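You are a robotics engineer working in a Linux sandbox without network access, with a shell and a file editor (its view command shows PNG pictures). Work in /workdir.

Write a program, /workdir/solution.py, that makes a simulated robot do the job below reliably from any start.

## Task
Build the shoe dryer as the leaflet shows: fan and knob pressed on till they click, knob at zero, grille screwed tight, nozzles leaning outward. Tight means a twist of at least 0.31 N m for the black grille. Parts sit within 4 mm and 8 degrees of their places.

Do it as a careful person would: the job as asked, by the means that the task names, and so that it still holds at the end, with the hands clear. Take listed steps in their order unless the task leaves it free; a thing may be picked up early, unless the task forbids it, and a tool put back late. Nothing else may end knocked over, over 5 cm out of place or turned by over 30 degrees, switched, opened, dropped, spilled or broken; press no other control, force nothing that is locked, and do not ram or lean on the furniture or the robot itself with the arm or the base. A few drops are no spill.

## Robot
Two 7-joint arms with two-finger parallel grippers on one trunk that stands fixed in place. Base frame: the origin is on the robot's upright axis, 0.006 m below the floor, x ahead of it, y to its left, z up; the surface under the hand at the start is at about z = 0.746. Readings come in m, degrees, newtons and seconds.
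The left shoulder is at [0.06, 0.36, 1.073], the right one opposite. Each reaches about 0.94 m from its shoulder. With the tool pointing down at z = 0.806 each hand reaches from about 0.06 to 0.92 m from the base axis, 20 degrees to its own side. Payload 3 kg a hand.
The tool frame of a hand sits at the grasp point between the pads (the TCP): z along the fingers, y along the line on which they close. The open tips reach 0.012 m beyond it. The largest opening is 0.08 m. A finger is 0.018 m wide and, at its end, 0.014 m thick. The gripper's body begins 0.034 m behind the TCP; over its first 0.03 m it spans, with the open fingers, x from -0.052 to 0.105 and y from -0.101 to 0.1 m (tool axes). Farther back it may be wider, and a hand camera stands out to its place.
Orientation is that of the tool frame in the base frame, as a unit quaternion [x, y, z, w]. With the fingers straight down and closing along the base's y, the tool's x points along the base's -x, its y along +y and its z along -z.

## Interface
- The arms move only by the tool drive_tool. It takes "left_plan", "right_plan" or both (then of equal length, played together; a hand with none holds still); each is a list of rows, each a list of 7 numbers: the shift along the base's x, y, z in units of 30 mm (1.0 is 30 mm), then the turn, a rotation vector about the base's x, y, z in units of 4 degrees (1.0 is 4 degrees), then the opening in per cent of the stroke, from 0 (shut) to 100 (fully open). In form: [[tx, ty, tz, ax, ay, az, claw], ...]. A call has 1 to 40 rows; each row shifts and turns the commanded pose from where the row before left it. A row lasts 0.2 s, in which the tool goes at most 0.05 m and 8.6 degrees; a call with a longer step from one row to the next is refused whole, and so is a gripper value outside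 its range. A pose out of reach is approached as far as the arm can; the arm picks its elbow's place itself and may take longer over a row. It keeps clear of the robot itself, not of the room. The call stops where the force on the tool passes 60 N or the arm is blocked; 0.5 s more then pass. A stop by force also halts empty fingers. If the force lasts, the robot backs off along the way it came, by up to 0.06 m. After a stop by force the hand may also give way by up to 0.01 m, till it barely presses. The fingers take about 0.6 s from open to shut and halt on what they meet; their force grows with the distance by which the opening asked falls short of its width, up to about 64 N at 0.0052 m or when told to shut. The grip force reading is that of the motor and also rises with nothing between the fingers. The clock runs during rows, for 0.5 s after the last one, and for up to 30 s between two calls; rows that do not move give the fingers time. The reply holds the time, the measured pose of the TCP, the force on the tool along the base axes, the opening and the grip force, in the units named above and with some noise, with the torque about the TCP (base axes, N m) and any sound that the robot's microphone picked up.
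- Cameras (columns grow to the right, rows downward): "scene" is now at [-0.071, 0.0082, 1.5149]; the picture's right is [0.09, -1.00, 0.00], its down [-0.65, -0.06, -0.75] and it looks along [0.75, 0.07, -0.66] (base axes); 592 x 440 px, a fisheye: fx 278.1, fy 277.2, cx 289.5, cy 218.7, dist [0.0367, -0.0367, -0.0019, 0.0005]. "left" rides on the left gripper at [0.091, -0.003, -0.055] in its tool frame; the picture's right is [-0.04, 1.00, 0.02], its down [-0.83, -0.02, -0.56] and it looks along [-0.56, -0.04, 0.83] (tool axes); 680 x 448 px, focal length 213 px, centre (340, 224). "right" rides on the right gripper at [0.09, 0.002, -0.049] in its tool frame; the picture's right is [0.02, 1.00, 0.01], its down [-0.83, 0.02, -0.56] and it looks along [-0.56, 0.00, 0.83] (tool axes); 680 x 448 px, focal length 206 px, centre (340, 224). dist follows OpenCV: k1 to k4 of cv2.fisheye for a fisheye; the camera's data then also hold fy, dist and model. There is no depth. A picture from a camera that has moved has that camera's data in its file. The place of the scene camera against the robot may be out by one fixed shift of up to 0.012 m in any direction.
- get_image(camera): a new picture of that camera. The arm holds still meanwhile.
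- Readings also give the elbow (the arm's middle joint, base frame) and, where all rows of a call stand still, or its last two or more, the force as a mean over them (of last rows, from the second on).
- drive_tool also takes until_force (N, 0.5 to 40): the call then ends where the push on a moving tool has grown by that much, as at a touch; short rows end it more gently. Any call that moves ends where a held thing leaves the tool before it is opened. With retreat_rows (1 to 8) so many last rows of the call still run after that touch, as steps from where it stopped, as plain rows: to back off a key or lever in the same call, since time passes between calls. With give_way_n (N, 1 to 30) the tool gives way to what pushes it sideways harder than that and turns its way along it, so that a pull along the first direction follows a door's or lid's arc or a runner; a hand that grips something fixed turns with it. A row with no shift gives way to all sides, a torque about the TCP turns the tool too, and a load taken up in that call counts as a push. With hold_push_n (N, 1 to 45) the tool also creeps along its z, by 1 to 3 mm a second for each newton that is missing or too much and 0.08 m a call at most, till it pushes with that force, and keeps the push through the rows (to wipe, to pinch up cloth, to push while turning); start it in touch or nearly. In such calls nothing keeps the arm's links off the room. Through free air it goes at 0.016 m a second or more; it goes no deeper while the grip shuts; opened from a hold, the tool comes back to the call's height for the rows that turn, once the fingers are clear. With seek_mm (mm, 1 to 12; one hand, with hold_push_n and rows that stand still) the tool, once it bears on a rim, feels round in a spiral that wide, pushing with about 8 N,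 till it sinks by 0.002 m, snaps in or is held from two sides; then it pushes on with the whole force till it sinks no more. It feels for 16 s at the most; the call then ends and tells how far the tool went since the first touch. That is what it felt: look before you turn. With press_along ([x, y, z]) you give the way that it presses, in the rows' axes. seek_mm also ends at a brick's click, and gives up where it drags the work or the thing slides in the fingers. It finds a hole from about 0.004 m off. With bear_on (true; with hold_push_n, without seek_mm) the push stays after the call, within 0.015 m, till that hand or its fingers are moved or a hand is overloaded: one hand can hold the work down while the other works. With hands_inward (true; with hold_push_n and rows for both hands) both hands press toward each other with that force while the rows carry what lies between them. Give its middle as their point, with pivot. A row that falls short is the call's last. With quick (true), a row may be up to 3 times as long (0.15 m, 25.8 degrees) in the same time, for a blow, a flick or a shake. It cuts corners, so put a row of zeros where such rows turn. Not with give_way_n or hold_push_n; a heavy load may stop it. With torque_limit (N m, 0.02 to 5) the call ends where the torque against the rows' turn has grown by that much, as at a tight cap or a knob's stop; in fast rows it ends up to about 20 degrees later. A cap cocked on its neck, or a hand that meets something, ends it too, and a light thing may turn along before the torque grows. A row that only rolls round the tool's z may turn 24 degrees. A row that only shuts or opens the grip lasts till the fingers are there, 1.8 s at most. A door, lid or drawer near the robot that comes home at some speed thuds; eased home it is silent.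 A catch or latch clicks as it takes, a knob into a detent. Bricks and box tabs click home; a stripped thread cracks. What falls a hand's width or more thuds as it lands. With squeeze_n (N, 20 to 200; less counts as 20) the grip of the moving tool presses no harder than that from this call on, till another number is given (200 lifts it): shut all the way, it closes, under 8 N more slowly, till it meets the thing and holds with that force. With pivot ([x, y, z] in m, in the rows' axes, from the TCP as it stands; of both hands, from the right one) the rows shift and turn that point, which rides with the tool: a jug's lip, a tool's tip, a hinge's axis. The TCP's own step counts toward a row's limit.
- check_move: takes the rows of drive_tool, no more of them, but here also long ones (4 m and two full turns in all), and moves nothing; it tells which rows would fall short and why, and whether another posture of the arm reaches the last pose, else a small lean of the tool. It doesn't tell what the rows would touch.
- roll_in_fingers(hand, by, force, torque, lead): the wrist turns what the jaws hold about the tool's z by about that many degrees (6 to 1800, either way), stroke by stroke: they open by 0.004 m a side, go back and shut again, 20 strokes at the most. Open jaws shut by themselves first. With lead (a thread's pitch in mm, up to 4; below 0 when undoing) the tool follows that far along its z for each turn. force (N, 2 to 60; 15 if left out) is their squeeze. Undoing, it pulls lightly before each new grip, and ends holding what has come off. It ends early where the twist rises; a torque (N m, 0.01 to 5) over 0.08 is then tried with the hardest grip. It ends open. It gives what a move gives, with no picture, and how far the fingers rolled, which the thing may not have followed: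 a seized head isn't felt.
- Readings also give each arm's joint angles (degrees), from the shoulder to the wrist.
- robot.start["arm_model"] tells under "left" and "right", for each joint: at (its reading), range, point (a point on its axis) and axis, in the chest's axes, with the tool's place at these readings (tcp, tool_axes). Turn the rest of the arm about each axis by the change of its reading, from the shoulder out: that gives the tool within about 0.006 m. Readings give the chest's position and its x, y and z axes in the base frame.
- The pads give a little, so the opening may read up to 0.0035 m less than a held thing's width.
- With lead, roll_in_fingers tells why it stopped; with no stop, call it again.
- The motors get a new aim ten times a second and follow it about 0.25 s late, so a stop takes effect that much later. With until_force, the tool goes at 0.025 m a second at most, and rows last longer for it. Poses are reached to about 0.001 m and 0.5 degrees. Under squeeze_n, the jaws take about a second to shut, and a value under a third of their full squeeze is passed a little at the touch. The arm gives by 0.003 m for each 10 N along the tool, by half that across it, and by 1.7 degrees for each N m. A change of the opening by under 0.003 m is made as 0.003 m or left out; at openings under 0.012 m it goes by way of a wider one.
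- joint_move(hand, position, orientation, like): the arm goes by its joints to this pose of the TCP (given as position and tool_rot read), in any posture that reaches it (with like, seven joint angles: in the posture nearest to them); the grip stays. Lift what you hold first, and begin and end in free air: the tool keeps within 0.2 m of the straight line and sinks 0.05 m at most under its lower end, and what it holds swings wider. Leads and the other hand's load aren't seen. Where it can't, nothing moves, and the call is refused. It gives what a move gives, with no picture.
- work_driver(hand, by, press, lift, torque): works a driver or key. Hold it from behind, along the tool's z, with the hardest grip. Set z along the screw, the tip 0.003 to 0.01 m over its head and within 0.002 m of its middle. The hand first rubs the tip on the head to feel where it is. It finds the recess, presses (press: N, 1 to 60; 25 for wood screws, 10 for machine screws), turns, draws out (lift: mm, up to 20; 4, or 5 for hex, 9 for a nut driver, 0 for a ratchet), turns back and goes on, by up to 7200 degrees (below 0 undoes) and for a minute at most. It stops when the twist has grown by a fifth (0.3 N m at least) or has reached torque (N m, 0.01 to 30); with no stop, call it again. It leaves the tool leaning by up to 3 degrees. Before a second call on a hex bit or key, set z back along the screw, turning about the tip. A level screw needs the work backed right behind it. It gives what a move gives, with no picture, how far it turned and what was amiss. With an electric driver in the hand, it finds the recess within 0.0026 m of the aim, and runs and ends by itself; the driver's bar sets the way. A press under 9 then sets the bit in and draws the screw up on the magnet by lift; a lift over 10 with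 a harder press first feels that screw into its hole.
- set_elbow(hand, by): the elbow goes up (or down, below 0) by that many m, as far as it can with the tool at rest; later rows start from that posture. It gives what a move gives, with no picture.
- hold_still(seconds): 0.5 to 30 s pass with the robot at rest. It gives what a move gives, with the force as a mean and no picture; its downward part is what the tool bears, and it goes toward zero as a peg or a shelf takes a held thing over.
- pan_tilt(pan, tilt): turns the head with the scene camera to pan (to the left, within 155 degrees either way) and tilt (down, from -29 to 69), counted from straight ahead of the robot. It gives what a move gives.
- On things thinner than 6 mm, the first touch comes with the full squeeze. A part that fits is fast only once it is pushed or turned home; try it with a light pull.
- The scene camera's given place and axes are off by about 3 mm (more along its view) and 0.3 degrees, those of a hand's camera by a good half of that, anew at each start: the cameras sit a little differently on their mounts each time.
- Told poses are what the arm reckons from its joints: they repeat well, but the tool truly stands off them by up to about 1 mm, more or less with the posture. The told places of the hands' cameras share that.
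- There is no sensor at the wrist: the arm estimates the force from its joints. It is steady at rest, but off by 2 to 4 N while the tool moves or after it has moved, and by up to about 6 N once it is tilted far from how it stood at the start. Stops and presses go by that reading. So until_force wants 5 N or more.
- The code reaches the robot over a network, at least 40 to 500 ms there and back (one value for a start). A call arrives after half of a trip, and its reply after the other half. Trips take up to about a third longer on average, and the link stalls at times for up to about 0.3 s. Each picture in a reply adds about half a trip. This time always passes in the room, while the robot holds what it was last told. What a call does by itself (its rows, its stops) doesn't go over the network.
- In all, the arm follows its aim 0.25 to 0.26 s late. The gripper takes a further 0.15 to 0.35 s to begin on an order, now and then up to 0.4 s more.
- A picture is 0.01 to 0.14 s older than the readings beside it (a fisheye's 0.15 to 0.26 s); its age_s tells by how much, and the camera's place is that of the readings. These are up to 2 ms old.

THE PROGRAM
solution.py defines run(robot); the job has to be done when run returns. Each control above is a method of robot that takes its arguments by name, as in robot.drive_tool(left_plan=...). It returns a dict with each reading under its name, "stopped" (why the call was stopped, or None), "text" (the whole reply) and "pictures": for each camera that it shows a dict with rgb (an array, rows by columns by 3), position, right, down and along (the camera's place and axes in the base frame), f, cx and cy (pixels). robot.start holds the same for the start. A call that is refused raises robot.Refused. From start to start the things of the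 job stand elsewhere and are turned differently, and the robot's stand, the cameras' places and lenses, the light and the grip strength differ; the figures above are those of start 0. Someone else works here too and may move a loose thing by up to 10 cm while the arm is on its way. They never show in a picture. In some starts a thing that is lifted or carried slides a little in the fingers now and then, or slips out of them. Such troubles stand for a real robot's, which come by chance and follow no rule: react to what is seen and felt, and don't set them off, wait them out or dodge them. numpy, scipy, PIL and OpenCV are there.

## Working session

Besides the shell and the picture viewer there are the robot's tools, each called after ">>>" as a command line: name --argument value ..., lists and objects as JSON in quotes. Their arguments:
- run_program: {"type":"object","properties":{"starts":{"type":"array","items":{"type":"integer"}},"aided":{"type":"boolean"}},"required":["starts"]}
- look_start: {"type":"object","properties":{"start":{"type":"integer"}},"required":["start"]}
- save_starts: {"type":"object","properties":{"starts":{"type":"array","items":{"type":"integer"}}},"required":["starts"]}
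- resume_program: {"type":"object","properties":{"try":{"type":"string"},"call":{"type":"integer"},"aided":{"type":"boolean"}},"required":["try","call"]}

Start 0 reads:
time_s: 0.0
left_position: [0.5194, 0.2204, 1.0446]
left_tool_rot: [0.001, 1.0, 0.0, 0.0]
left_contact_force: [0.0, 0.0, 0.0]
left_torque: [0.0, 0.0, 0.0]
left_gripper_width: 0.0799
left_gripper_force: 0.0
left_joint angles: [11.3, -9.8, 5.4, 133.8, 1.1, 55.9, 16.0]
left_elbow: [0.085, 0.347, 1.3981]
right_position: [0.5273, -0.1913, 1.0666]
right_tool_rot: [0.0, 1.0, 0.0, 0.0]
right_contact_force: [0.0, 0.0, 0.0]
right_torque: [0.0, 0.0, 0.0]
right_gripper_width: 0.0799
right_gripper_force: 0.0
right_joint angles: [14.2, -8.3, 5.4, 128.8, 0.9, 59.5, 19.2]
right_elbow: [0.0932, -0.3439, 1.3979]
chest position: [0.0001, -0.0, 1.0731]
chest axes: [[1.0, -0.0001, 0.0], [0.0001, 1.0, 0.0], [0.0, 0.0, 1.0]]
head pan, tilt: [5.0, 41.0]
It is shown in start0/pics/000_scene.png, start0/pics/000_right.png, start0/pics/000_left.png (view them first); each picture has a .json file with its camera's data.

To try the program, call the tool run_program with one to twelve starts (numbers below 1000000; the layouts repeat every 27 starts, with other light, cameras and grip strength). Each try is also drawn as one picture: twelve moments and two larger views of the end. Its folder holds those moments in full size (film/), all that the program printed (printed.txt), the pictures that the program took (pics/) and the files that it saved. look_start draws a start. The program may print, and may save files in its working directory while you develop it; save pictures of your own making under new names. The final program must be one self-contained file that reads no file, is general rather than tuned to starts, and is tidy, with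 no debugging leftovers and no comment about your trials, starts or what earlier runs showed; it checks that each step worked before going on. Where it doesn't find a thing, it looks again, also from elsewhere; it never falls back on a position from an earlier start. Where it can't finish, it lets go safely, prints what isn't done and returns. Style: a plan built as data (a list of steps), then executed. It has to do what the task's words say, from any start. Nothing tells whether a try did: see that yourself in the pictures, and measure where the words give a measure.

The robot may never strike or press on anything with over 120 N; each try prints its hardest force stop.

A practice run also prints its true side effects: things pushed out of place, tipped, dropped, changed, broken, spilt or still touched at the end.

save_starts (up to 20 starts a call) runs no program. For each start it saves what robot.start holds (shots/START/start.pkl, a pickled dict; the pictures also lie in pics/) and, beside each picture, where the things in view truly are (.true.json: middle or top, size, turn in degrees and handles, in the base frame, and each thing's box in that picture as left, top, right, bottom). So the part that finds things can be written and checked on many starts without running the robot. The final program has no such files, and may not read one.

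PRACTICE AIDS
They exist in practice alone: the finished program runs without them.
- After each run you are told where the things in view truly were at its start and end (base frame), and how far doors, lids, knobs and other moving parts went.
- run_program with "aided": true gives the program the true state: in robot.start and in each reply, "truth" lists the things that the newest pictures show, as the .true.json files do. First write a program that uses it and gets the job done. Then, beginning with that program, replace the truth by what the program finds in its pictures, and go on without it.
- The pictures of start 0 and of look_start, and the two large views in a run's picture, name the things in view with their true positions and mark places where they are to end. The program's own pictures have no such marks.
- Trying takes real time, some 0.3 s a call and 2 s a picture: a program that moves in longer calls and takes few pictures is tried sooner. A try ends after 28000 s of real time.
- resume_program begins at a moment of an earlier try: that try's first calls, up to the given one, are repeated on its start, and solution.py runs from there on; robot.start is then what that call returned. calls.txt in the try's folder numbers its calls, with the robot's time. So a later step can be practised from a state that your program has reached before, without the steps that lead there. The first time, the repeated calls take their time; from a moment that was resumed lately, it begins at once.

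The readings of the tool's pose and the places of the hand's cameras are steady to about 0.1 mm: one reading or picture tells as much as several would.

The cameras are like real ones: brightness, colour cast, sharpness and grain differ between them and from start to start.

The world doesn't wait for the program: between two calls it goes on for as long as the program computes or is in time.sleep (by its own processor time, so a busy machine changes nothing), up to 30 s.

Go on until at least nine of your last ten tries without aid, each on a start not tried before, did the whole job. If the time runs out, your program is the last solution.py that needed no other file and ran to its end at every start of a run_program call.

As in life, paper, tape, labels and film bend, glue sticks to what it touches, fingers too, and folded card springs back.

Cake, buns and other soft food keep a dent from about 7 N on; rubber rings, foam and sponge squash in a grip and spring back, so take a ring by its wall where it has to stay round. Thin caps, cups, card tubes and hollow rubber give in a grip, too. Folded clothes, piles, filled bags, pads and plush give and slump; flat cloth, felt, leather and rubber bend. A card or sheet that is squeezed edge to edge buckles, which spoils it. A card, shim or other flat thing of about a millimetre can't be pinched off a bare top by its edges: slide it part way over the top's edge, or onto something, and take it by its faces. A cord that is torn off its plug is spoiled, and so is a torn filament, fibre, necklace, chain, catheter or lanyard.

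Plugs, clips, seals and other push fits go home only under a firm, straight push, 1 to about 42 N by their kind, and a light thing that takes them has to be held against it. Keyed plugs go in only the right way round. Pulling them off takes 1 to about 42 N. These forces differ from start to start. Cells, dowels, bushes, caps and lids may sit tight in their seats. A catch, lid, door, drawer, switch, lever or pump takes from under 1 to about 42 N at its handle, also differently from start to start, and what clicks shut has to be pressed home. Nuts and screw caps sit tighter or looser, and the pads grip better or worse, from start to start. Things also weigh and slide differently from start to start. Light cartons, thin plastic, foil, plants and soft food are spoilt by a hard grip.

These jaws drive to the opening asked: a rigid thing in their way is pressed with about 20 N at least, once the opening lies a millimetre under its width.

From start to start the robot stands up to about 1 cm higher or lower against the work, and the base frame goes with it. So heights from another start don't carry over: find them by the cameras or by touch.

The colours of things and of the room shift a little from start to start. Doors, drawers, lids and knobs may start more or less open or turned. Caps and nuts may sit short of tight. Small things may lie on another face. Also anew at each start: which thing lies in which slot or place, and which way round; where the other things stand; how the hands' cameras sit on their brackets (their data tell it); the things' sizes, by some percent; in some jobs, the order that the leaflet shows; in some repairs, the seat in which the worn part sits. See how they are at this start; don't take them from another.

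```bash
cd /workdir; ls -laR . | head -50; for f in start0/pics/*.json; do echo $f; cat $f; echo; done; nproc; free -g; python3 -V; pip list 2>/dev/null
```

```text
.:
total 16
drwxr-xr-x  4 agent agent 4096 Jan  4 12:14 .
drwxr-xr-x 22 root  root  4096 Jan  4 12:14 ..
drwxr-xr-x  2 agent agent 4096 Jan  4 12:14 pics
drwxr-xr-x  3 agent agent 4096 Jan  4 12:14 start0

./pics:
total 8
drwxr-xr-x 2 agent agent 4096 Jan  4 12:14 .
drwxr-xr-x 4 agent agent 4096 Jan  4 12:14 ..

./start0:
total 12
drwxr-xr-x 3 agent agent 4096 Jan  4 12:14 .
drwxr-xr-x 4 agent agent 4096 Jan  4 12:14 ..
drwxr-xr-x 2 agent agent 4096 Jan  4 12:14 pics

./start0/pics:
total 1208
drwxr-xr-x 2 agent agent   4096 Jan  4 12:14 .
drwxr-xr-x 3 agent agent   4096 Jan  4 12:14 ..
-rw-r--r-- 1 agent agent    197 Jan  1  1970 000_left.json
-rw-r--r-- 1 agent agent 435566 Jan  1  1970 000_left.png
-rw-r--r-- 1 agent agent    197 Jan  1  1970 000_right.json
-rw-r--r-- 1 agent agent 400122 Jan  1  1970 000_right.png
-rw-r--r-- 1 agent agent    273 Jan  1  1970 000_scene.json
-rw-r--r-- 1 agent agent 372847 Jan  1  1970 000_scene.png
start0/pics/000_left.json
{"position": [0.4277, 0.2177, 1.0985], "right": [0.0409, 0.999, -0.0183], "down": [0.8294, -0.0238, 0.5582], "along": [0.5572, -0.038, -0.8295], "f": 213.4, "cx": 340.0, "cy": 224.0, "age_s": 0.04}
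start0/pics/000_right.json
{"position": [0.4383, -0.19, 1.1157], "right": [-0.0173, 0.9998, -0.0084], "down": [0.8265, 0.019, 0.5625], "along": [0.5625, 0.0028, -0.8267], "f": 205.9, "cx": 340.0, "cy": 224.0, "age_s": 0.034}
start0/pics/000_scene.json
{"position": [-0.071, 0.0082, 1.5149], "right": [0.0878, -0.9961, 0.0], "down": [-0.654, -0.0577, -0.7543], "along": [0.7513, 0.0663, -0.6566], "f": 278.1, "cx": 289.5, "cy": 218.7, "fy": 277.2, "dist": [0.0367, -0.0367, -0.0019, 0.0005], "model": "fisheye", "age_s": 0.22}
2
               total        used        free      shared  buff/cache   available
Mem:               3           0           3           0           0           3
Swap:              0           0           0
Python 3.13.15
```

View /workdir/start0/pics/000_scene.png

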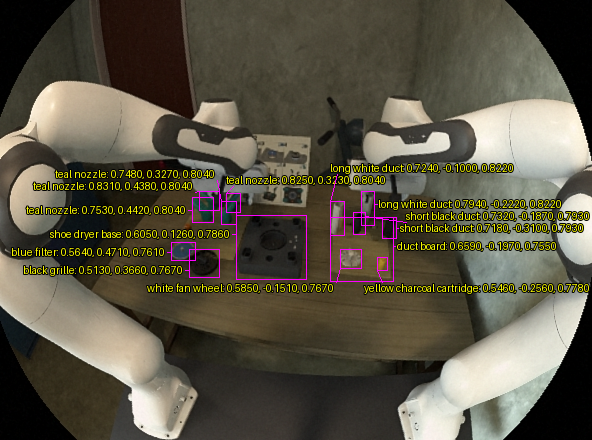

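View /workdir/start0/pics/000_right.png

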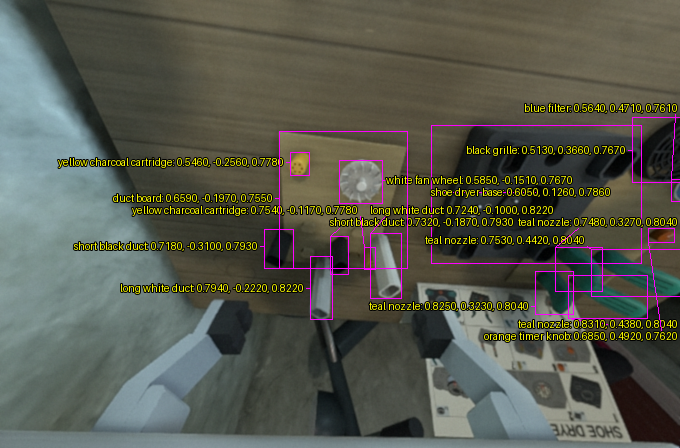

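View /workdir/start0/pics/000_left.png

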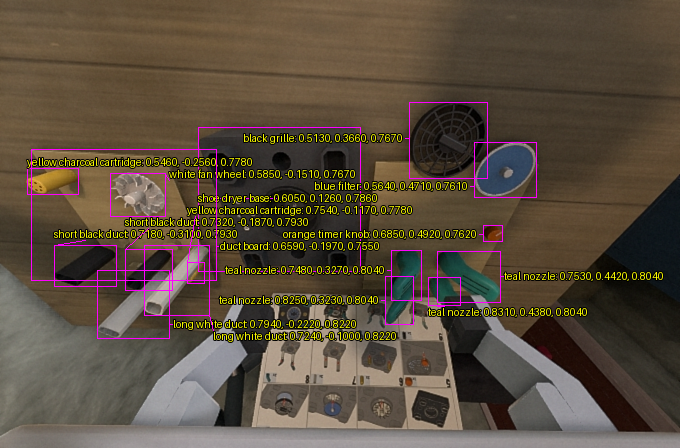

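>>> save_starts --starts '[0,1,2,3,4,5,6,7,8,9,10,11,12,13,14,15,16,17,18,19]'

```text
shots/0: start.pkl, pics/000_scene.true.json, pics/000_right.true.json, pics/000_left.true.json
shots/1: start.pkl, pics/000_scene.true.json, pics/000_right.true.json, pics/000_left.true.json
shots/2: start.pkl, pics/000_scene.true.json, pics/000_right.true.json, pics/000_left.true.json
shots/3: start.pkl, pics/000_scene.true.json, pics/000_right.true.json, pics/000_left.true.json
shots/4: start.pkl, pics/000_scene.true.json, pics/000_right.true.json, pics/000_left.true.json
shots/5: start.pkl, pics/000_scene.true.json, pics/000_right.true.json, pics/000_left.true.json
shots/6: start.pkl, pics/000_scene.true.json, pics/000_right.true.json, pics/000_left.true.json
shots/7: start.pkl, pics/000_scene.true.json, pics/000_right.true.json, pics/000_left.true.json
shots/8: start.pkl, pics/000_scene.true.json, pics/000_right.true.json, pics/000_left.true.json
shots/9: start.pkl, pics/000_scene.true.json, pics/000_right.true.json, pics/000_left.true.json
shots/10: start.pkl, pics/000_scene.true.json, pics/000_right.true.json, pics/000_left.true.json
shots/11: start.pkl, pics/000_scene.true.json, pics/000_right.true.json, pics/000_left.true.json
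shots/12: start.pkl, pics/000_scene.true.json, pics/000_right.true.json, pics/000_left.true.json
shots/13: start.pkl, pics/000_scene.true.json, pics/000_right.true.json, pics/000_left.true.json
shots/14: start.pkl, pics/000_scene.true.json, pics/000_right.true.json, pics/000_left.true.json
shots/15: start.pkl, pics/000_scene.true.json, pics/000_right.true.json, pics/000_left.true.json
shots/16: start.pkl, pics/000_scene.true.json, pics/000_right.true.json, pics/000_left.true.json
shots/17: start.pkl, pics/000_scene.true.json, pics/000_right.true.json, pics/000_left.true.json
shots/18: start.pkl, pics/000_scene.true.json, pics/000_right.true.json, pics/000_left.true.json
shots/19: start.pkl, pics/000_scene.true.json, pics/000_right.true.json, pics/000_left.true.json
```

>>> look_start --start 1

```text
time_s: 0.0
left_position: [0.615, 0.3279, 1.091]
left_tool_rot: [0.001, 1.0, 0.001, 0.0]
left_contact_force: [0.0, 0.0, 0.0]
left_torque: [0.0, 0.0, 0.0]
left_gripper_width: 0.08
left_gripper_force: 0.0
left_joint angles: [3.4, 0.5, 0.0, 114.8, -0.1, 64.6, 3.3]
left_elbow: [0.145, 0.3552, 1.3879]
right_position: [0.4988, -0.1626, 1.0145]
right_tool_rot: [0.0, 1.0, 0.0, 0.0]
right_contact_force: [0.0, 0.0, 0.0]
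right_torque: [0.0, 0.0, 0.0]
right_gripper_width: 0.08
right_gripper_force: 0.2
right_joint angles: [19.2, -7.3, 4.9, 135.9, 0.8, 51.4, 23.7]
right_elbow: [0.0972, -0.3398, 1.397]
chest position: [-0.0, -0.0, 1.0731]
chest axes: [[1.0, -0.0002, 0.0], [0.0002, 1.0, 0.0], [0.0, 0.0, 1.0]]
head pan, tilt: [7.7, 41.4]
pictures: runs/002_start1/pics/000_scene.png, runs/002_start1/pics/000_right.png, runs/002_start1/pics/000_left.png
```

```bash
cd /workdir; ls -R shots/0 runs; cat shots/0/pics/000_scene.true.json; echo; python3 -c "
import pickle
d=pickle.load(open('shots/0/start.pkl','rb'))
for k,v in d.items():
    if k!='pictures': print(k,repr(v))
for k,v in d['pictures'].items(): print(k,{a:(b if a!='rgb' else b.shape) for a,b in v.items()})
import numpy,scipy,cv2,PIL;print(numpy.__version__,scipy.__version__,cv2.__version__,PIL.__version__)
import matplotlib
"
```

```text
runs:
002_start1

runs/002_start1:
pics

runs/002_start1/pics:
000_left.json
000_left.png
000_right.json
000_right.png
000_scene.json
000_scene.png

shots/0:
pics
start.pkl

shots/0/pics:
000_left.json
000_left.png
000_left.true.json
000_right.json
000_right.png
000_right.true.json
000_scene.json
000_scene.png
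000_scene.true.json
{"time_s": 0.0, "things": [{"name": "shoe dryer base", "centre": [0.605, 0.126, 0.786], "size": [0.234, 0.215, 0.08], "yaw": -1.0, "tilt": 0, "foot_top_z": [0.746, 0.826], "box": [236, 215, 306, 279]}, {"name": "short black duct", "centre": [0.718, -0.31, 0.793], "size": [0.037, 0.027, 0.078], "yaw": -126.0, "tilt": 0, "foot_top_z": [0.753, 0.832], "box": [382, 217, 396, 238]}, {"name": "teal nozzle", "centre": [0.831, 0.438, 0.804], "size": [0.071, 0.046, 0.101], "yaw": 87.0, "tilt": 0, "foot_top_z": [0.753, 0.854], "box": [199, 191, 219, 210]}, {"name": "short black duct", "centre": [0.732, -0.187, 0.793], "size": [0.037, 0.027, 0.078], "yaw": -42.0, "tilt": 0, "foot_top_z": [0.754, 0.832], "box": [353, 212, 365, 234]}, {"name": "teal nozzle", "centre": [0.753, 0.442, 0.804], "size": [0.071, 0.046, 0.101], "yaw": 87.0, "tilt": 0, "foot_top_z": [0.753, 0.854], "box": [192, 197, 213, 222]}, {"name": "long white duct", "centre": [0.794, -0.222, 0.822], "size": [0.037, 0.027, 0.137], "yaw": -140.0, "tilt": 0, "foot_top_z": [0.754, 0.89], "box": [361, 191, 374, 225]}, {"name": "teal nozzle", "centre": [0.825, 0.323, 0.804], "size": [0.071, 0.046, 0.101], "yaw": -93.0, "tilt": 0, "foot_top_z": [0.753, 0.854], "box": [226, 193, 240, 212]}, {"name": "long white duct", "centre": [0.724, -0.1, 0.822], "size": [0.037, 0.027, 0.137], "yaw": 145.0, "tilt": 0, "foot_top_z": [0.754, 0.89], "box": [330, 201, 344, 235]}, {"name": "teal nozzle", "centre": [0.748, 0.327, 0.804], "size": [0.071, 0.046, 0.101], "yaw": -93.0, "tilt": 0, "foot_top_z": [0.753, 0.854], "box": [221, 201, 236, 224]}, {"name": "yellow charcoal cartridge", "centre": [0.754, -0.117, 0.778], "size": [0.025, 0.025, 0.049], "yaw": -77.0, "tilt": 0, "foot_top_z": [0.754, 0.802]}, {"name": "yellow charcoal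 cartridge", "centre": [0.546, -0.256, 0.778], "size": [0.025, 0.025, 0.049], "yaw": -95.0, "tilt": 0, "foot_top_z": [0.754, 0.802], "box": [377, 257, 387, 270]}, {"name": "blue filter", "centre": [0.564, 0.471, 0.761], "size": [0.089, 0.089, 0.015], "yaw": 45.0, "tilt": 0, "foot_top_z": [0.753, 0.768], "box": [171, 242, 195, 260]}, {"name": "white fan wheel", "centre": [0.585, -0.151, 0.767], "size": [0.078, 0.078, 0.026], "yaw": -95.0, "tilt": 0, "foot_top_z": [0.754, 0.78], "box": [340, 249, 361, 268]}, {"name": "black grille", "centre": [0.513, 0.366, 0.767], "size": [0.104, 0.104, 0.033], "yaw": 63.0, "tilt": 5, "foot_top_z": [0.744, 0.79], "box": [189, 249, 219, 277]}, {"name": "orange timer knob", "centre": [0.685, 0.492, 0.762], "size": [0.027, 0.027, 0.017], "yaw": 46.0, "tilt": 0, "foot_top_z": [0.753, 0.77]}, {"name": "duct board", "centre": [0.659, -0.197, 0.755], "size": [0.215, 0.293, 0.02], "yaw": -95.0, "tilt": 0, "foot_top_z": [0.746, 0.765], "box": [330, 217, 393, 281]}]}
stopped None
text 'time_s: 0.0\nleft_position: [0.5194, 0.2204, 1.0446]\nleft_tool_rot: [0.001, 1.0, 0.0, 0.0]\nleft_contact_force: [0.0, 0.0, 0.0]\nleft_torque: [0.0, 0.0, 0.0]\nleft_gripper_width: 0.0799\nleft_gripper_force: 0.0\nleft_joint angles: [11.3, -9.8, 5.4, 133.8, 1.1, 55.9, 16.0]\nleft_elbow: [0.085, 0.347, 1.3981]\nright_position: [0.5273, -0.1913, 1.0666]\nright_tool_rot: [0.0, 1.0, 0.0, 0.0]\nright_contact_force: [0.0, 0.0, 0.0]\nright_torque: [0.0, 0.0, 0.0]\nright_gripper_width: 0.0799\nright_gripper_force: 0.0\nright_joint angles: [14.2, -8.3, 5.4, 128.8, 0.9, 59.5, 19.2]\nright_elbow: [0.0932, -0.3439, 1.3979]\nchest position: [0.0001, -0.0, 1.0731]\nchest axes: [[1.0, -0.0001, 0.0], [0.0001, 1.0, 0.0], [0.0, 0.0, 1.0]]\nhead pan, tilt: [5.0, 41.0]'
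time_s 0.0
left_position [0.5194, 0.2204, 1.0446]
left_tool_rot [0.001, 1.0, 0.0, 0.0]
left_contact_force [0.0, 0.0, 0.0]
left_torque [0.0, 0.0, 0.0]
left_gripper_width 0.0799
left_gripper_force 0.0
left_joint angles [11.3, -9.8, 5.4, 133.8, 1.1, 55.9, 16.0]
left_elbow [0.085, 0.347, 1.3981]
right_position [0.5273, -0.1913, 1.0666]
right_tool_rot [0.0, 1.0, 0.0, 0.0]
right_contact_force [0.0, 0.0, 0.0]
right_torque [0.0, 0.0, 0.0]
right_gripper_width 0.0799
right_gripper_force 0.0
right_joint angles [14.2, -8.3, 5.4, 128.8, 0.9, 59.5, 19.2]
right_elbow [0.0932, -0.3439, 1.3979]
chest position [0.0001, -0.0, 1.0731]
chest axes [[1.0, -0.0001, 0.0], [0.0001, 1.0, 0.0], [0.0, 0.0, 1.0]]
head pan, tilt [5.0, 41.0]
arm_model {'left': {'at': [11.34, -9.79, 5.44, 133.81, 1.07, 55.92, 16.02], 'range': [[-164.0, 164.0], [-99.0, 99.0], [-164.0, 164.0], [6.0, 174.0], [-164.0, 164.0], [-33.0, 179.0], [-209.0, 119.0]], 'point': [[0.06, 0.36, 0.0], [0.06, 0.36, 0.0], [0.0073, 0.3706, 0.3114], [0.0851, 0.347, 0.3254], [0.4348, 0.2446, 0.1786], [0.4348, 0.2446, 0.1786], [0.5194, 0.2202, 0.0716]], 'axis': [[0.0, 0.0, -1.0], [0.1967, 0.9805, 0.0], [0.1667, -0.0334, -0.9854], [0.2873, 0.9577, 0.0161], [-0.796, 0.2294, 0.5601], [0.2773, 0.9608, 0.0006], [-0.0004, -0.0005, 1.0]], 'slides': [False, False, False, False, False, False, False], 'tcp': [0.5194, 0.2203, -0.0284], 'tool_axes': [[-1.0, 0.0013, -0.0004], [0.0013, 1.0, 0.0005], [0.0004, 0.0005, -1.0]]}, 'right': {'at': [14.23, -8.3, 5.44, 128.79, 0.93, 59.5, 19.17], 'range': [[-164.0, 164.0], [-99.0, 99.0], [-164.0, 164.0], [6.0, 174.0], [-164.0, 164.0], [-33.0, 179.0], [-209.0, 119.0]], 'point': [[0.06, -0.36, 0.0], [0.06, -0.36, 0.0], [0.0158, -0.3712, 0.3127], [0.0926, -0.3437, 0.3245], [0.4442, -0.2201, 0.2006], [0.4442, -0.2201, 0.2006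], [0.5273, -0.1913, 0.0936]], 'axis': [[0.0, 0.0, 1.0], [-0.2459, 0.9693, 0.0], [-0.14, -0.0355, 0.9895], [-0.3357, 0.9419, -0.0137], [0.8138, 0.2827, -0.5078], [-0.3279, 0.9447, 0.0003], [-0.0004, 0.0002, -1.0]], 'slides': [False, False, False, False, False, False, False], 'tcp': [0.5273, -0.1912, -0.0064], 'tool_axes': [[-1.0, 0.0004, 0.0004], [0.0004, 1.0, 0.0002], [-0.0004, 0.0002, -1.0]]}}
scene {'position': array([-0.071 ,  0.0082,  1.5149]), 'right': array([ 0.0878, -0.9961,  0.    ]), 'down': array([-0.654 , -0.0577, -0.7543]), 'along': array([ 0.7513,  0.0663, -0.6566]), 'f': 278.1, 'cx': 289.5, 'cy': 218.7, 'fy': 277.2, 'dist': array([ 0.0367, -0.0367, -0.0019,  0.0005]), 'model': 'fisheye', 'age_s': 0.22, 'rgb': (440, 592, 3)}
right {'position': array([ 0.4383, -0.19  ,  1.1157]), 'right': array([-0.0173,  0.9998, -0.0084]), 'down': array([0.8265, 0.019 , 0.5625]), 'along': array([ 0.5625,  0.0028, -0.8267]), 'f': 205.9, 'cx': 340.0, 'cy': 224.0, 'age_s': 0.034, 'rgb': (448, 680, 3)}
left {'position': array([0.4277, 0.2177, 1.0985]), 'right': array([ 0.0409,  0.999 , -0.0183]), 'down': array([ 0.8294, -0.0238,  0.5582]), 'along': array([ 0.5572, -0.038 , -0.8295]), 'f': 213.4, 'cx': 340.0, 'cy': 224.0, 'age_s': 0.04, 'rgb': (448, 680, 3)}
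2.3.5 1.16.1 4.12.0 12.3.0Traceback (most recent call last):
  File "<string>", line 8, in <module>
    import matplotlib
ModuleNotFoundError: No module named 'matplotlib'
```

View /workdir/runs/002_start1/pics/000_scene.png

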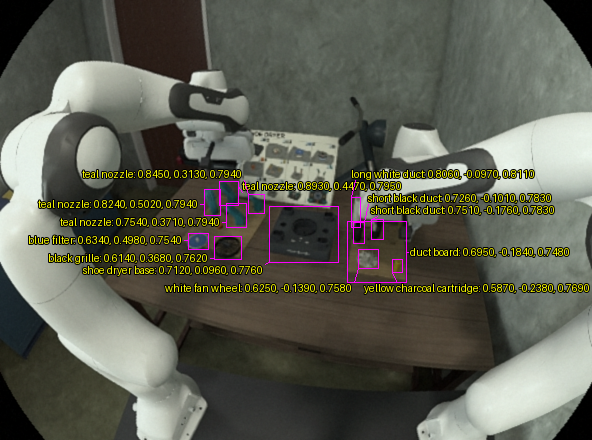

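View /workdir/runs/002_start1/pics/000_left.png

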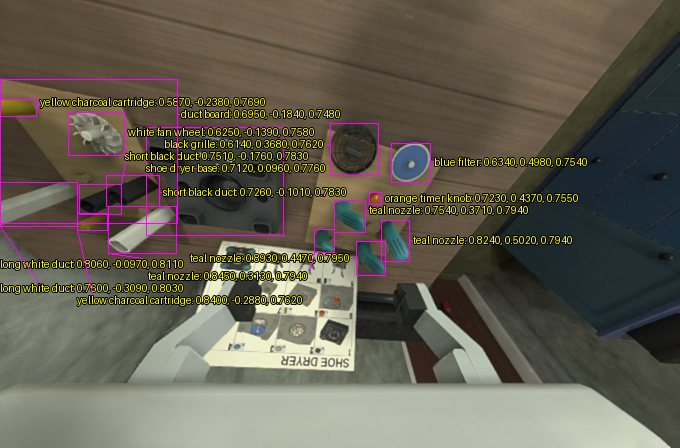

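>>> save_starts --starts '[20,21,22,23,24,25,26,27,28,29,30,31,54,55]'

```text
shots/20: start.pkl, pics/000_scene.true.json, pics/000_right.true.json, pics/000_left.true.json
shots/21: start.pkl, pics/000_scene.true.json, pics/000_right.true.json, pics/000_left.true.json
shots/22: start.pkl, pics/000_scene.true.json, pics/000_right.true.json, pics/000_left.true.json
shots/23: start.pkl, pics/000_scene.true.json, pics/000_right.true.json, pics/000_left.true.json
shots/24: start.pkl, pics/000_scene.true.json, pics/000_right.true.json, pics/000_left.true.json
shots/25: start.pkl, pics/000_scene.true.json, pics/000_right.true.json, pics/000_left.true.json
shots/26: start.pkl, pics/000_scene.true.json, pics/000_right.true.json, pics/000_left.true.json
shots/27: start.pkl, pics/000_scene.true.json, pics/000_right.true.json, pics/000_left.true.json
shots/28: start.pkl, pics/000_scene.true.json, pics/000_right.true.json, pics/000_left.true.json
shots/29: start.pkl, pics/000_scene.true.json, pics/000_right.true.json, pics/000_left.true.json
shots/30: start.pkl, pics/000_scene.true.json, pics/000_right.true.json, pics/000_left.true.json
shots/31: start.pkl, pics/000_scene.true.json, pics/000_right.true.json, pics/000_left.true.json
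shots/54: start.pkl, pics/000_scene.true.json, pics/000_right.true.json, pics/000_left.true.json
shots/55: start.pkl, pics/000_scene.true.json, pics/000_right.true.json, pics/000_left.true.json
```

```bash
cd /workdir; mkdir -p dev view; cat > dev/truths.py <<'E'
import json,glob,sys
def truth(s):
    out={}
    for c in ('scene','left','right'):
        for t in json.load(open(f'/workdir/shots/{s}/pics/000_{c}.true.json'))['things']:
            out[(t['name'],tuple(t['centre']))]=t
    return [out[k] for k in sorted(out)]
if __name__=='__main__':
    for s in sys.argv[1:]:
        print('--',s)
        for t in truth(s):
            print(t['name'],t['centre'],t['size'],t['yaw'],t['tilt'],t['foot_top_z'],{k:v for k,v in t.items() if k not in('name','centre','size','yaw','tilt','foot_top_z','box')})
E
python3 dev/truths.py 0 27 1; python3 - <<'E'
from PIL import Image
ims=[Image.open(f'/workdir/shots/{s}/pics/000_scene.png').crop((140,90,460,320)).resize((480,345),Image.LANCZOS) for s in range(12)]
W=Image.new('RGB',(480*4,345*3))
for i,m in enumerate(ims): W.paste(m,(i%4*480,i//4*345))
W.save('/workdir/view/sheet.png')
E
```

```text
-- 0
black grille [0.513, 0.366, 0.767] [0.104, 0.104, 0.033] 63.0 5 [0.744, 0.79] {}
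blue filter [0.564, 0.471, 0.761] [0.089, 0.089, 0.015] 45.0 0 [0.753, 0.768] {}
duct board [0.659, -0.197, 0.755] [0.215, 0.293, 0.02] -95.0 0 [0.746, 0.765] {}
long white duct [0.724, -0.1, 0.822] [0.037, 0.027, 0.137] 145.0 0 [0.754, 0.89] {}
long white duct [0.794, -0.222, 0.822] [0.037, 0.027, 0.137] -140.0 0 [0.754, 0.89] {}
orange timer knob [0.685, 0.492, 0.762] [0.027, 0.027, 0.017] 46.0 0 [0.753, 0.77] {}
shoe dryer base [0.605, 0.126, 0.786] [0.234, 0.215, 0.08] -1.0 0 [0.746, 0.826] {}
short black duct [0.718, -0.31, 0.793] [0.037, 0.027, 0.078] -126.0 0 [0.753, 0.832] {}
short black duct [0.732, -0.187, 0.793] [0.037, 0.027, 0.078] -42.0 0 [0.754, 0.832] {}
teal nozzle [0.748, 0.327, 0.804] [0.071, 0.046, 0.101] -93.0 0 [0.753, 0.854] {}
teal nozzle [0.753, 0.442, 0.804] [0.071, 0.046, 0.101] 87.0 0 [0.753, 0.854] {}
teal nozzle [0.825, 0.323, 0.804] [0.071, 0.046, 0.101] -93.0 0 [0.753, 0.854] {}
teal nozzle [0.831, 0.438, 0.804] [0.071, 0.046, 0.101] 87.0 0 [0.753, 0.854] {}
white fan wheel [0.585, -0.151, 0.767] [0.078, 0.078, 0.026] -95.0 0 [0.754, 0.78] {}
yellow charcoal cartridge [0.546, -0.256, 0.778] [0.025, 0.025, 0.049] -95.0 0 [0.754, 0.802] {}
yellow charcoal cartridge [0.754, -0.117, 0.778] [0.025, 0.025, 0.049] -77.0 0 [0.754, 0.802] {}
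-- 27
black grille [0.513, 0.366, 0.767] [0.104, 0.104, 0.033] 63.0 5 [0.744, 0.79] {}
blue filter [0.564, 0.471, 0.761] [0.089, 0.089, 0.015] 45.0 0 [0.753, 0.768] {}
duct board [0.659, -0.197, 0.755] [0.215, 0.293, 0.02] -95.0 0 [0.746, 0.765] {}
long white duct [0.724, -0.1, 0.822] [0.037, 0.027, 0.137] 145.0 0 [0.754, 0.89] {}
long white duct [0.794, -0.222, 0.822] [0.037, 0.027, 0.137] -140.0 0 [0.754, 0.89] {}
orange timer knob [0.685, 0.492, 0.762] [0.027, 0.027, 0.017] 46.0 0 [0.753, 0.77] {}
shoe dryer base [0.605, 0.126, 0.786] [0.234, 0.215, 0.08] -1.0 0 [0.746, 0.826] {}
short black duct [0.718, -0.31, 0.793] [0.037, 0.027, 0.078] -126.0 0 [0.753, 0.832] {}
short black duct [0.732, -0.187, 0.793] [0.037, 0.027, 0.078] -42.0 0 [0.754, 0.832] {}
teal nozzle [0.748, 0.327, 0.804] [0.071, 0.046, 0.101] -93.0 0 [0.753, 0.854] {}
teal nozzle [0.753, 0.442, 0.804] [0.071, 0.046, 0.101] 87.0 0 [0.753, 0.854] {}
teal nozzle [0.825, 0.323, 0.804] [0.071, 0.046, 0.101] -93.0 0 [0.753, 0.854] {}
teal nozzle [0.831, 0.438, 0.804] [0.071, 0.046, 0.101] 87.0 0 [0.753, 0.854] {}
white fan wheel [0.585, -0.151, 0.767] [0.078, 0.078, 0.026] -95.0 0 [0.754, 0.78] {}
yellow charcoal cartridge [0.546, -0.256, 0.778] [0.025, 0.025, 0.049] -95.0 0 [0.754, 0.802] {}
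yellow charcoal cartridge [0.754, -0.117, 0.778] [0.025, 0.025, 0.049] -77.0 0 [0.754, 0.802] {}
-- 1
black grille [0.614, 0.368, 0.762] [0.098, 0.098, 0.031] -109.0 0 [0.747, 0.778] {}
blue filter [0.634, 0.498, 0.754] [0.084, 0.084, 0.014] 166.0 0 [0.747, 0.761] {}
duct board [0.695, -0.184, 0.748] [0.203, 0.277, 0.018] -96.0 0 [0.738, 0.757] {}
long white duct [0.76, -0.309, 0.803] [0.035, 0.026, 0.129] 166.0 0 [0.738, 0.868] {}
long white duct [0.806, -0.097, 0.811] [0.035, 0.026, 0.129] -168.0 0 [0.746, 0.875] {}
orange timer knob [0.723, 0.437, 0.755] [0.026, 0.026, 0.016] 87.0 0 [0.747, 0.762] {}
shoe dryer base [0.712, 0.096, 0.776] [0.222, 0.203, 0.076] -96.0 0 [0.739, 0.814] {}
short black duct [0.726, -0.101, 0.783] [0.035, 0.026, 0.074] 34.0 0 [0.746, 0.82] {}
short black duct [0.751, -0.176, 0.783] [0.035, 0.026, 0.074] 138.0 0 [0.746, 0.82] {}
teal nozzle [0.754, 0.371, 0.794] [0.067, 0.043, 0.095] 102.0 0 [0.747, 0.842] {}
teal nozzle [0.824, 0.502, 0.794] [0.067, 0.043, 0.095] 38.0 0 [0.747, 0.842] {}
teal nozzle [0.845, 0.313, 0.794] [0.067, 0.043, 0.095] 151.0 0 [0.747, 0.842] {}
teal nozzle [0.893, 0.447, 0.795] [0.067, 0.043, 0.095] 79.0 0 [0.747, 0.842] {}
white fan wheel [0.625, -0.139, 0.758] [0.074, 0.074, 0.025] -96.0 0 [0.746, 0.771] {}
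yellow charcoal cartridge [0.587, -0.238, 0.769] [0.024, 0.024, 0.046] -96.0 0 [0.746, 0.792] {}
yellow charcoal cartridge [0.84, -0.288, 0.762] [0.024, 0.024, 0.046] -135.0 0 [0.738, 0.785] {}
```

View /workdir/view/sheet.png

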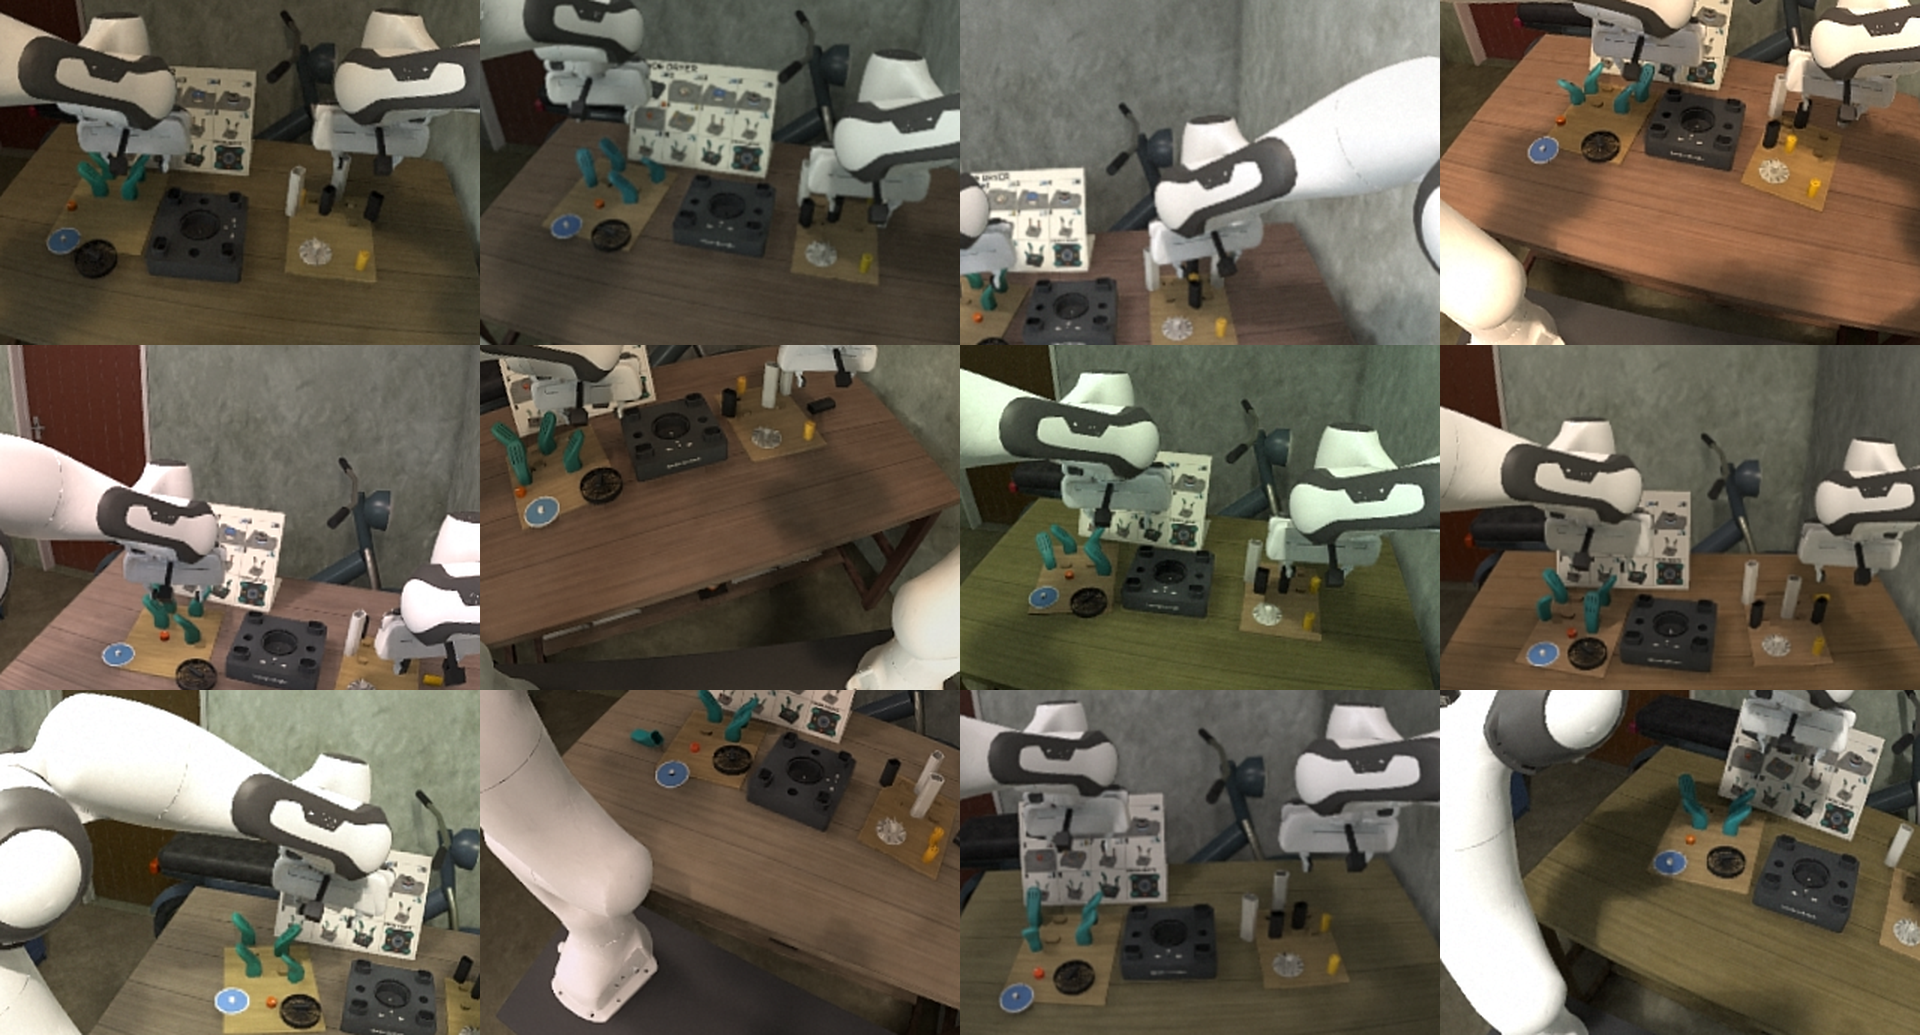

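```bash
cd /workdir; python3 - <<'E'
import sys; sys.path.insert(0,'dev')
from truths import truth
ab={'black grille':'G','blue filter':'F','duct board':'DB','long white duct':'L','orange timer knob':'K','shoe dryer base':'B','short black duct':'S','teal nozzle':'N','white fan wheel':'W','yellow charcoal cartridge':'C'}
for s in range(27):
    T=truth(s)
    b=[t for t in T if t['name']=='shoe dryer base'][0]
    z0=b['foot_top_z'][0]
    print(s,'sc%.3f z%.3f'%(b['size'][0]/.234,z0),' '.join('%s(%d,%d,%d y%d%s)'%(ab.get(t['name'],t['name']),t['centre'][0]*1000,t['centre'][1]*1000,round((t['foot_top_z'][0]-z0)*1000),t['yaw'],' T%d'%t['tilt'] if t['tilt'] else '') for t in T if t['name']!='duct board'))
E
```

```text
0 sc1.000 z0.746 G(513,366,-2 y63 T5) F(564,471,7 y45) L(724,-100,8 y145) L(794,-222,8 y-140) K(685,492,7 y46) B(605,126,0 y-1) S(718,-310,7 y-126) S(732,-187,8 y-42) N(748,327,7 y-93) N(753,442,7 y87) N(825,323,7 y-93) N(831,438,7 y87) W(585,-151,8 y-95) C(546,-256,8 y-95) C(754,-117,8 y-77)
1 sc0.949 z0.739 G(614,368,8 y-109) F(634,498,8 y166) L(760,-309,-1 y166) L(806,-97,7 y-168) K(723,437,8 y87) B(712,96,0 y-96) S(726,-101,7 y34) S(751,-176,7 y138) N(754,371,8 y102) N(824,502,8 y38) N(845,313,8 y151) N(893,447,8 y79) W(625,-139,7 y-96) C(587,-238,7 y-96) C(840,-288,-1 y-135)
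2 sc0.953 z0.743 G(658,233,-1 y-139 T6) F(760,408,7 y70) L(775,-376,7 y-160) L(818,-206,7 y110) K(798,281,7 y140) B(743,20,0 y-101) S(717,-293,7 y-156) S(825,-320,7 y129) N(840,239,7 y-114) N(883,368,7 y163) N(909,209,7 y-113) N(953,311,7 y67) W(646,-225,7 y-102) C(597,-319,7 y-102) C(778,-308,7 y-41)
3 sc0.966 z0.737 G(566,359,8 y-150) F(531,511,0 y-96 T7) L(797,-74,8 y-62) L(816,-277,0 y150) K(638,503,8 y98) B(670,129,0 y-93) S(673,-65,8 y129) S(769,-146,8 y-62) N(720,338,8 y-97) N(727,498,8 y146) N(793,456,8 y-76) N(796,303,8 y-25) W(581,-82,8 y-103) C(530,-177,8 y-103) C(663,-117,8 y157)
4 sc0.983 z0.734 G(662,117,-2 y56 T6) F(722,333,8 y-60) L(768,-391,7 y6) L(768,-287,7 y-55) nozzle board(811,203,0 y-98) K(804,221,8 y-94) B(749,-88,0 y-104) S(695,-412,7 y-105) S(824,-321,7 y104) N(798,154,8 y124) N(862,251,8 y82) N(921,133,8 y-98) N(935,241,8 y82) W(620,-290,7 y-109) C(559,-381,7 y-109) C(644,-491,-6 y161 T90)
5 sc1.021 z0.740 G(594,200,8 y173) F(537,347,8 y114) L(871,-263,8 y-120) L(934,-326,8 y19) K(603,415,8 y-13) B(736,21,0 y-77) S(834,-142,8 y-127) S(850,-418,0 y21 T90) N(667,414,8 y13) N(683,268,8 y-66) N(767,470,8 y72) N(770,355,8 y-41) W(724,-229,8 y-77) C(720,-342,8 y-77) C(941,-192,8 y120)
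6 sc0.979 z0.749 G(637,332,8 y-36) F(647,469,8 y-140) L(783,-105,8 y-109) L(837,-206,8 y15) K(741,422,8 y116) B(735,123,0 y-93) S(737,-129,8 y76) S(749,-196,8 y0) N(776,337,8 y84) N(798,509,8 y35) N(863,474,8 y99) N(880,370,8 y-81) W(649,-146,8 y-96) C(609,-247,8 y-96) C(748,-283,8 y51)
7 sc0.983 z0.742 G(622,327,8 y59) F(603,446,8 y150) L(847,-194,7 y-92) L(903,-79,7 y132) K(689,392,8 y-180) B(720,126,0 y-91) S(799,-99,7 y-37) S(833,-280,7 y-52) N(737,343,8 y2) N(740,487,8 y-127) N(836,488,8 y69) N(839,331,8 y-91) W(719,-154,7 y-84) C(702,-262,7 y-84) C(935,-310,-6 y7 T90)
8 sc0.957 z0.737 G(582,200,7 y112) F(547,366,7 y103) L(856,-343,7 y149) L(865,-271,7 y90) nozzle board(641,304,0 y-63) K(580,275,7 y160) B(688,2,0 y-81) S(823,-231,7 y-178) S(868,-179,7 y-121) N(658,373,7 y117) N(681,260,7 y152) N(776,313,7 y-63) N(780,444,0 y109) W(659,-229,7 y-83) C(644,-334,7 y-83) C(788,-401,-4 y10 T90)
9 sc0.974 z0.749 G(616,403,8 y-152) F(502,514,-1 y26 T9) L(703,-82,8 y108) L(792,-72,8 y154) nozzle board(659,480,0 y-80) K(613,514,8 y45) B(632,213,0 y1) S(679,-233,0 y167 T90) S(766,22,8 y-43) N(587,657,-42 y82 T131) N(709,436,8 y-80) N(759,550,8 y100) N(777,448,8 y-80) W(605,-34,8 y-92) C(572,-137,8 y-92) C(634,-140,8 y-92)
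10 sc0.949 z0.747 G(596,295,7 y152) F(533,426,7 y-146) L(744,-121,0 y-133) L(830,-211,7 y77) nozzle board(681,339,0 y-91) K(606,387,7 y-24) B(702,73,0 y-89) S(739,-191,7 y92) S(772,-256,7 y-69) N(694,418,7 y-155) N(727,282,8 y-91) N(804,280,8 y-91) N(809,446,7 y-3) W(633,-208,7 y-88) C(609,-310,7 y-88) C(756,-325,7 y-20)
11 sc0.953 z0.743 G(630,213,7 y-56) F(578,343,7 y-176) L(787,-386,7 y-110) L(828,-208,0 y80) K(672,326,7 y112) B(634,4,0 y-91) S(669,-389,7 y122) S(722,-326,7 y-180) N(741,339,8 y96) N(754,228,8 y-84) N(812,391,7 y45) N(832,237,8 y-84) W(593,-265,7 y-95) C(556,-365,7 y-95) C(727,-405,7 y149)
12 sc0.953 z0.745 G(479,255,-2 y-19 T6) F(523,440,8 y-6) L(655,-133,7 y-42) L(797,-326,0 y47) nozzle board(633,336,0 y-97) K(612,398,8 y-167) B(631,68,0 y-90) S(666,-198,7 y-41) S(751,-68,0 y165 T90) N(652,262,8 y158) N(685,384,8 y83) N(747,268,8 y-97) N(760,375,8 y83) W(567,-175,7 y-90) C(540,-277,7 y-90) C(794,-170,0 y-39)
13 sc0.979 z0.743 G(564,272,9 y77) F(592,469,9 y-173) L(717,-161,8 y159) L(785,-205,8 y-69) nozzle board(678,355,0 y-87) K(629,393,9 y-114) B(635,95,0 y-179) S(834,-99,8 y-67) S(908,-302,0 y76 T90) N(705,468,9 y20) N(724,300,9 y-87) N(797,304,9 y-87) N(815,457,9 y56) W(632,-135,8 y-93) C(598,-239,8 y-93) C(715,-275,8 y100)
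14 sc0.996 z0.746 G(524,330,8 y-30) F(497,474,8 y167) L(759,-235,7 y-101) L(839,-100,7 y-96) K(585,415,8 y157) B(660,110,0 y-82) S(706,-67,7 y-21) S(732,-152,7 y59) N(623,483,8 y50) N(631,322,8 y12) N(727,332,8 y-93) N(736,621,-44 y147 T131) W(619,-124,7 y-83) C(604,-234,7 y-83) C(802,-222,7 y124)
15 sc0.983 z0.741 G(551,252,8 y39) F(533,467,8 y35) L(747,-131,8 y11) L(815,-219,8 y176) K(646,338,8 y-145) B(675,61,0 y-85) S(754,-306,8 y70) S(801,-313,8 y-80) N(665,431,8 y107) N(685,303,8 y20) N(734,453,7 y107 T1) N(768,342,7 y-73 T1) W(618,-189,8 y-89) C(592,-295,8 y-89) C(701,-295,8 y97)
16 sc0.970 z0.749 G(581,422,8 y168) F(440,611,-1 y-139 T7) L(843,12,8 y-108) L(856,-73,8 y54) nozzle board(629,521,0 y-73) K(605,554,8 y32) B(674,245,0 y-83) S(726,0,8 y-156) S(729,-86,8 y12) N(614,613,8 y28) N(699,459,8 y105) N(702,643,8 y43) N(757,504,8 y-73) W(631,-3,8 y-79) C(624,-111,8 y-79) C(782,-31,8 y-59)
17 sc0.957 z0.740 G(607,243,8 y42) F(696,439,8 y35) L(724,-354,7 y100) L(788,-267,7 y28) K(692,361,8 y33) B(700,27,0 y-98) S(813,-194,7 y-94) S(858,-379,0 y-107 T90) N(751,276,8 y-100 T1) N(771,388,8 y80 T1) N(822,263,7 y-100 T1) N(842,375,8 y80 T1) W(604,-205,7 y-98) C(562,-303,7 y-98) C(732,-296,7 y36)
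18 sc0.979 z0.742 G(507,383,0 y-14) F(583,521,-3 y-125 T8) L(750,-99,7 y-52) L(808,-201,7 y-44) K(682,429,7 y-77) B(617,132,0 y4) S(690,-184,7 y-177) S(886,-49,0 y121 T90) N(758,344,7 y-97) N(772,454,7 y83) N(827,335,7 y-97) N(848,476,7 y-21) W(599,-134,7 y-93) C(565,-237,7 y-93) C(626,-240,7 y-93)
19 sc0.957 z0.737 G(535,375,8 y-97) F(594,523,8 y113) L(728,-70,8 y174) L(748,-149,8 y-123) K(653,445,8 y92) B(681,140,0 y-89) S(742,-260,8 y-110) S(809,-168,8 y-48) N(705,347,8 y-96) N(716,456,8 y84) N(776,340,8 y-96) N(786,450,8 y84) W(643,-132,8 y-88) C(619,-235,8 y-88) C(680,-233,8 y-88)
20 sc1.021 z0.750 G(578,288,-2 y20 T7) F(570,502,7 y24) L(836,-165,8 y-132) L(848,-268,8 y-75) K(697,410,7 y-138) B(705,91,0 y-90) S(720,-147,8 y95) S(764,-272,8 y19) N(764,329,7 y-91) N(767,445,7 y89) N(848,308,7 y44) N(856,483,7 y-111) W(634,-148,8 y-90) C(603,-258,8 y-90) C(910,-77,0 y8)
21 sc0.979 z0.732 G(576,222,8 y126) F(546,401,8 y152) L(663,-381,8 y-64) L(865,-380,0 y-106 T90) K(648,337,8 y33) B(648,20,0 y-95) S(681,-297,8 y-64) S(705,-194,8 y158) N(717,379,8 y97) N(735,240,8 y66) N(791,417,8 y-144) N(801,278,8 y-83) W(560,-228,8 y-96) C(521,-329,8 y-96) C(582,-336,8 y-96)
22 sc0.974 z0.735 G(505,182,-1 y129 T7) F(459,342,8 y128) L(857,-121,8 y65) L(900,-166,8 y60) nozzle board(644,299,0 y-64) K(663,236,8 y87) B(726,34,0 y-76) S(853,-306,8 y-156) S(941,-265,8 y-93) N(593,387,8 y148) N(692,447,8 y111) N(711,270,8 y-64) N(781,305,8 y-64) W(711,-219,8 y-71) C(719,-327,8 y-71) C(819,-257,8 y-99)
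23 sc1.013 z0.749 G(489,494,-1 y-6 T6) F(460,675,-2 y-116 T6) L(799,-167,0 y-168 T90) L(859,-165,0 y177 T90) nozzle board(644,584,0 y-83) K(648,582,7 y-179) B(659,297,0 y-80) S(709,101,8 y-86) S(729,-13,8 y108) N(618,697,7 y-105) N(693,533,7 y-83) N(749,654,7 y99) N(769,506,7 y91) W(635,48,8 y-80) C(625,-64,8 y-80) C(817,-109,-4 y-177 T90)
24 sc0.996 z0.749 G(517,495,9 y115) F(507,683,9 y7) L(828,58,8 y-166) L(858,238,0 y5 T90) K(575,584,9 y-164) B(665,306,0 y-79) S(717,134,8 y175) S(743,52,8 y69) N(642,650,9 y100) N(670,524,9 y89) N(718,708,9 y178) N(733,552,9 y-80) W(640,65,8 y-81) C(628,-45,8 y-81) C(867,-32,8 y-8)
25 sc0.974 z0.731 G(420,489,0 y-80) F(473,607,8 y-110) L(832,-186,0 y-179 T90) L(851,-50,8 y-173) K(579,622,8 y63) B(646,284,0 y-81) S(779,12,8 y-50) S(794,106,8 y137) N(644,651,9 y111) N(684,542,9 y-69) N(711,676,9 y111) N(752,568,9 y-69) W(622,17,8 y-80) C(612,-91,8 y-80) C(856,60,0 y69)
26 sc1.004 z0.730 G(583,215,9 y-111) F(564,406,9 y-98) L(806,-308,8 y87) L(809,-249,8 y-113) nozzle board(705,301,0 y-84) K(674,278,9 y89) B(687,-1,0 y-96) S(699,-337,8 y84) S(709,-181,8 y17) N(702,414,9 y141) N(752,249,9 y-84) N(821,256,9 y-84) N(857,345,0 y-121) W(596,-234,8 y-96) C(556,-338,8 y-96) C(733,-265,8 y-117)
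```

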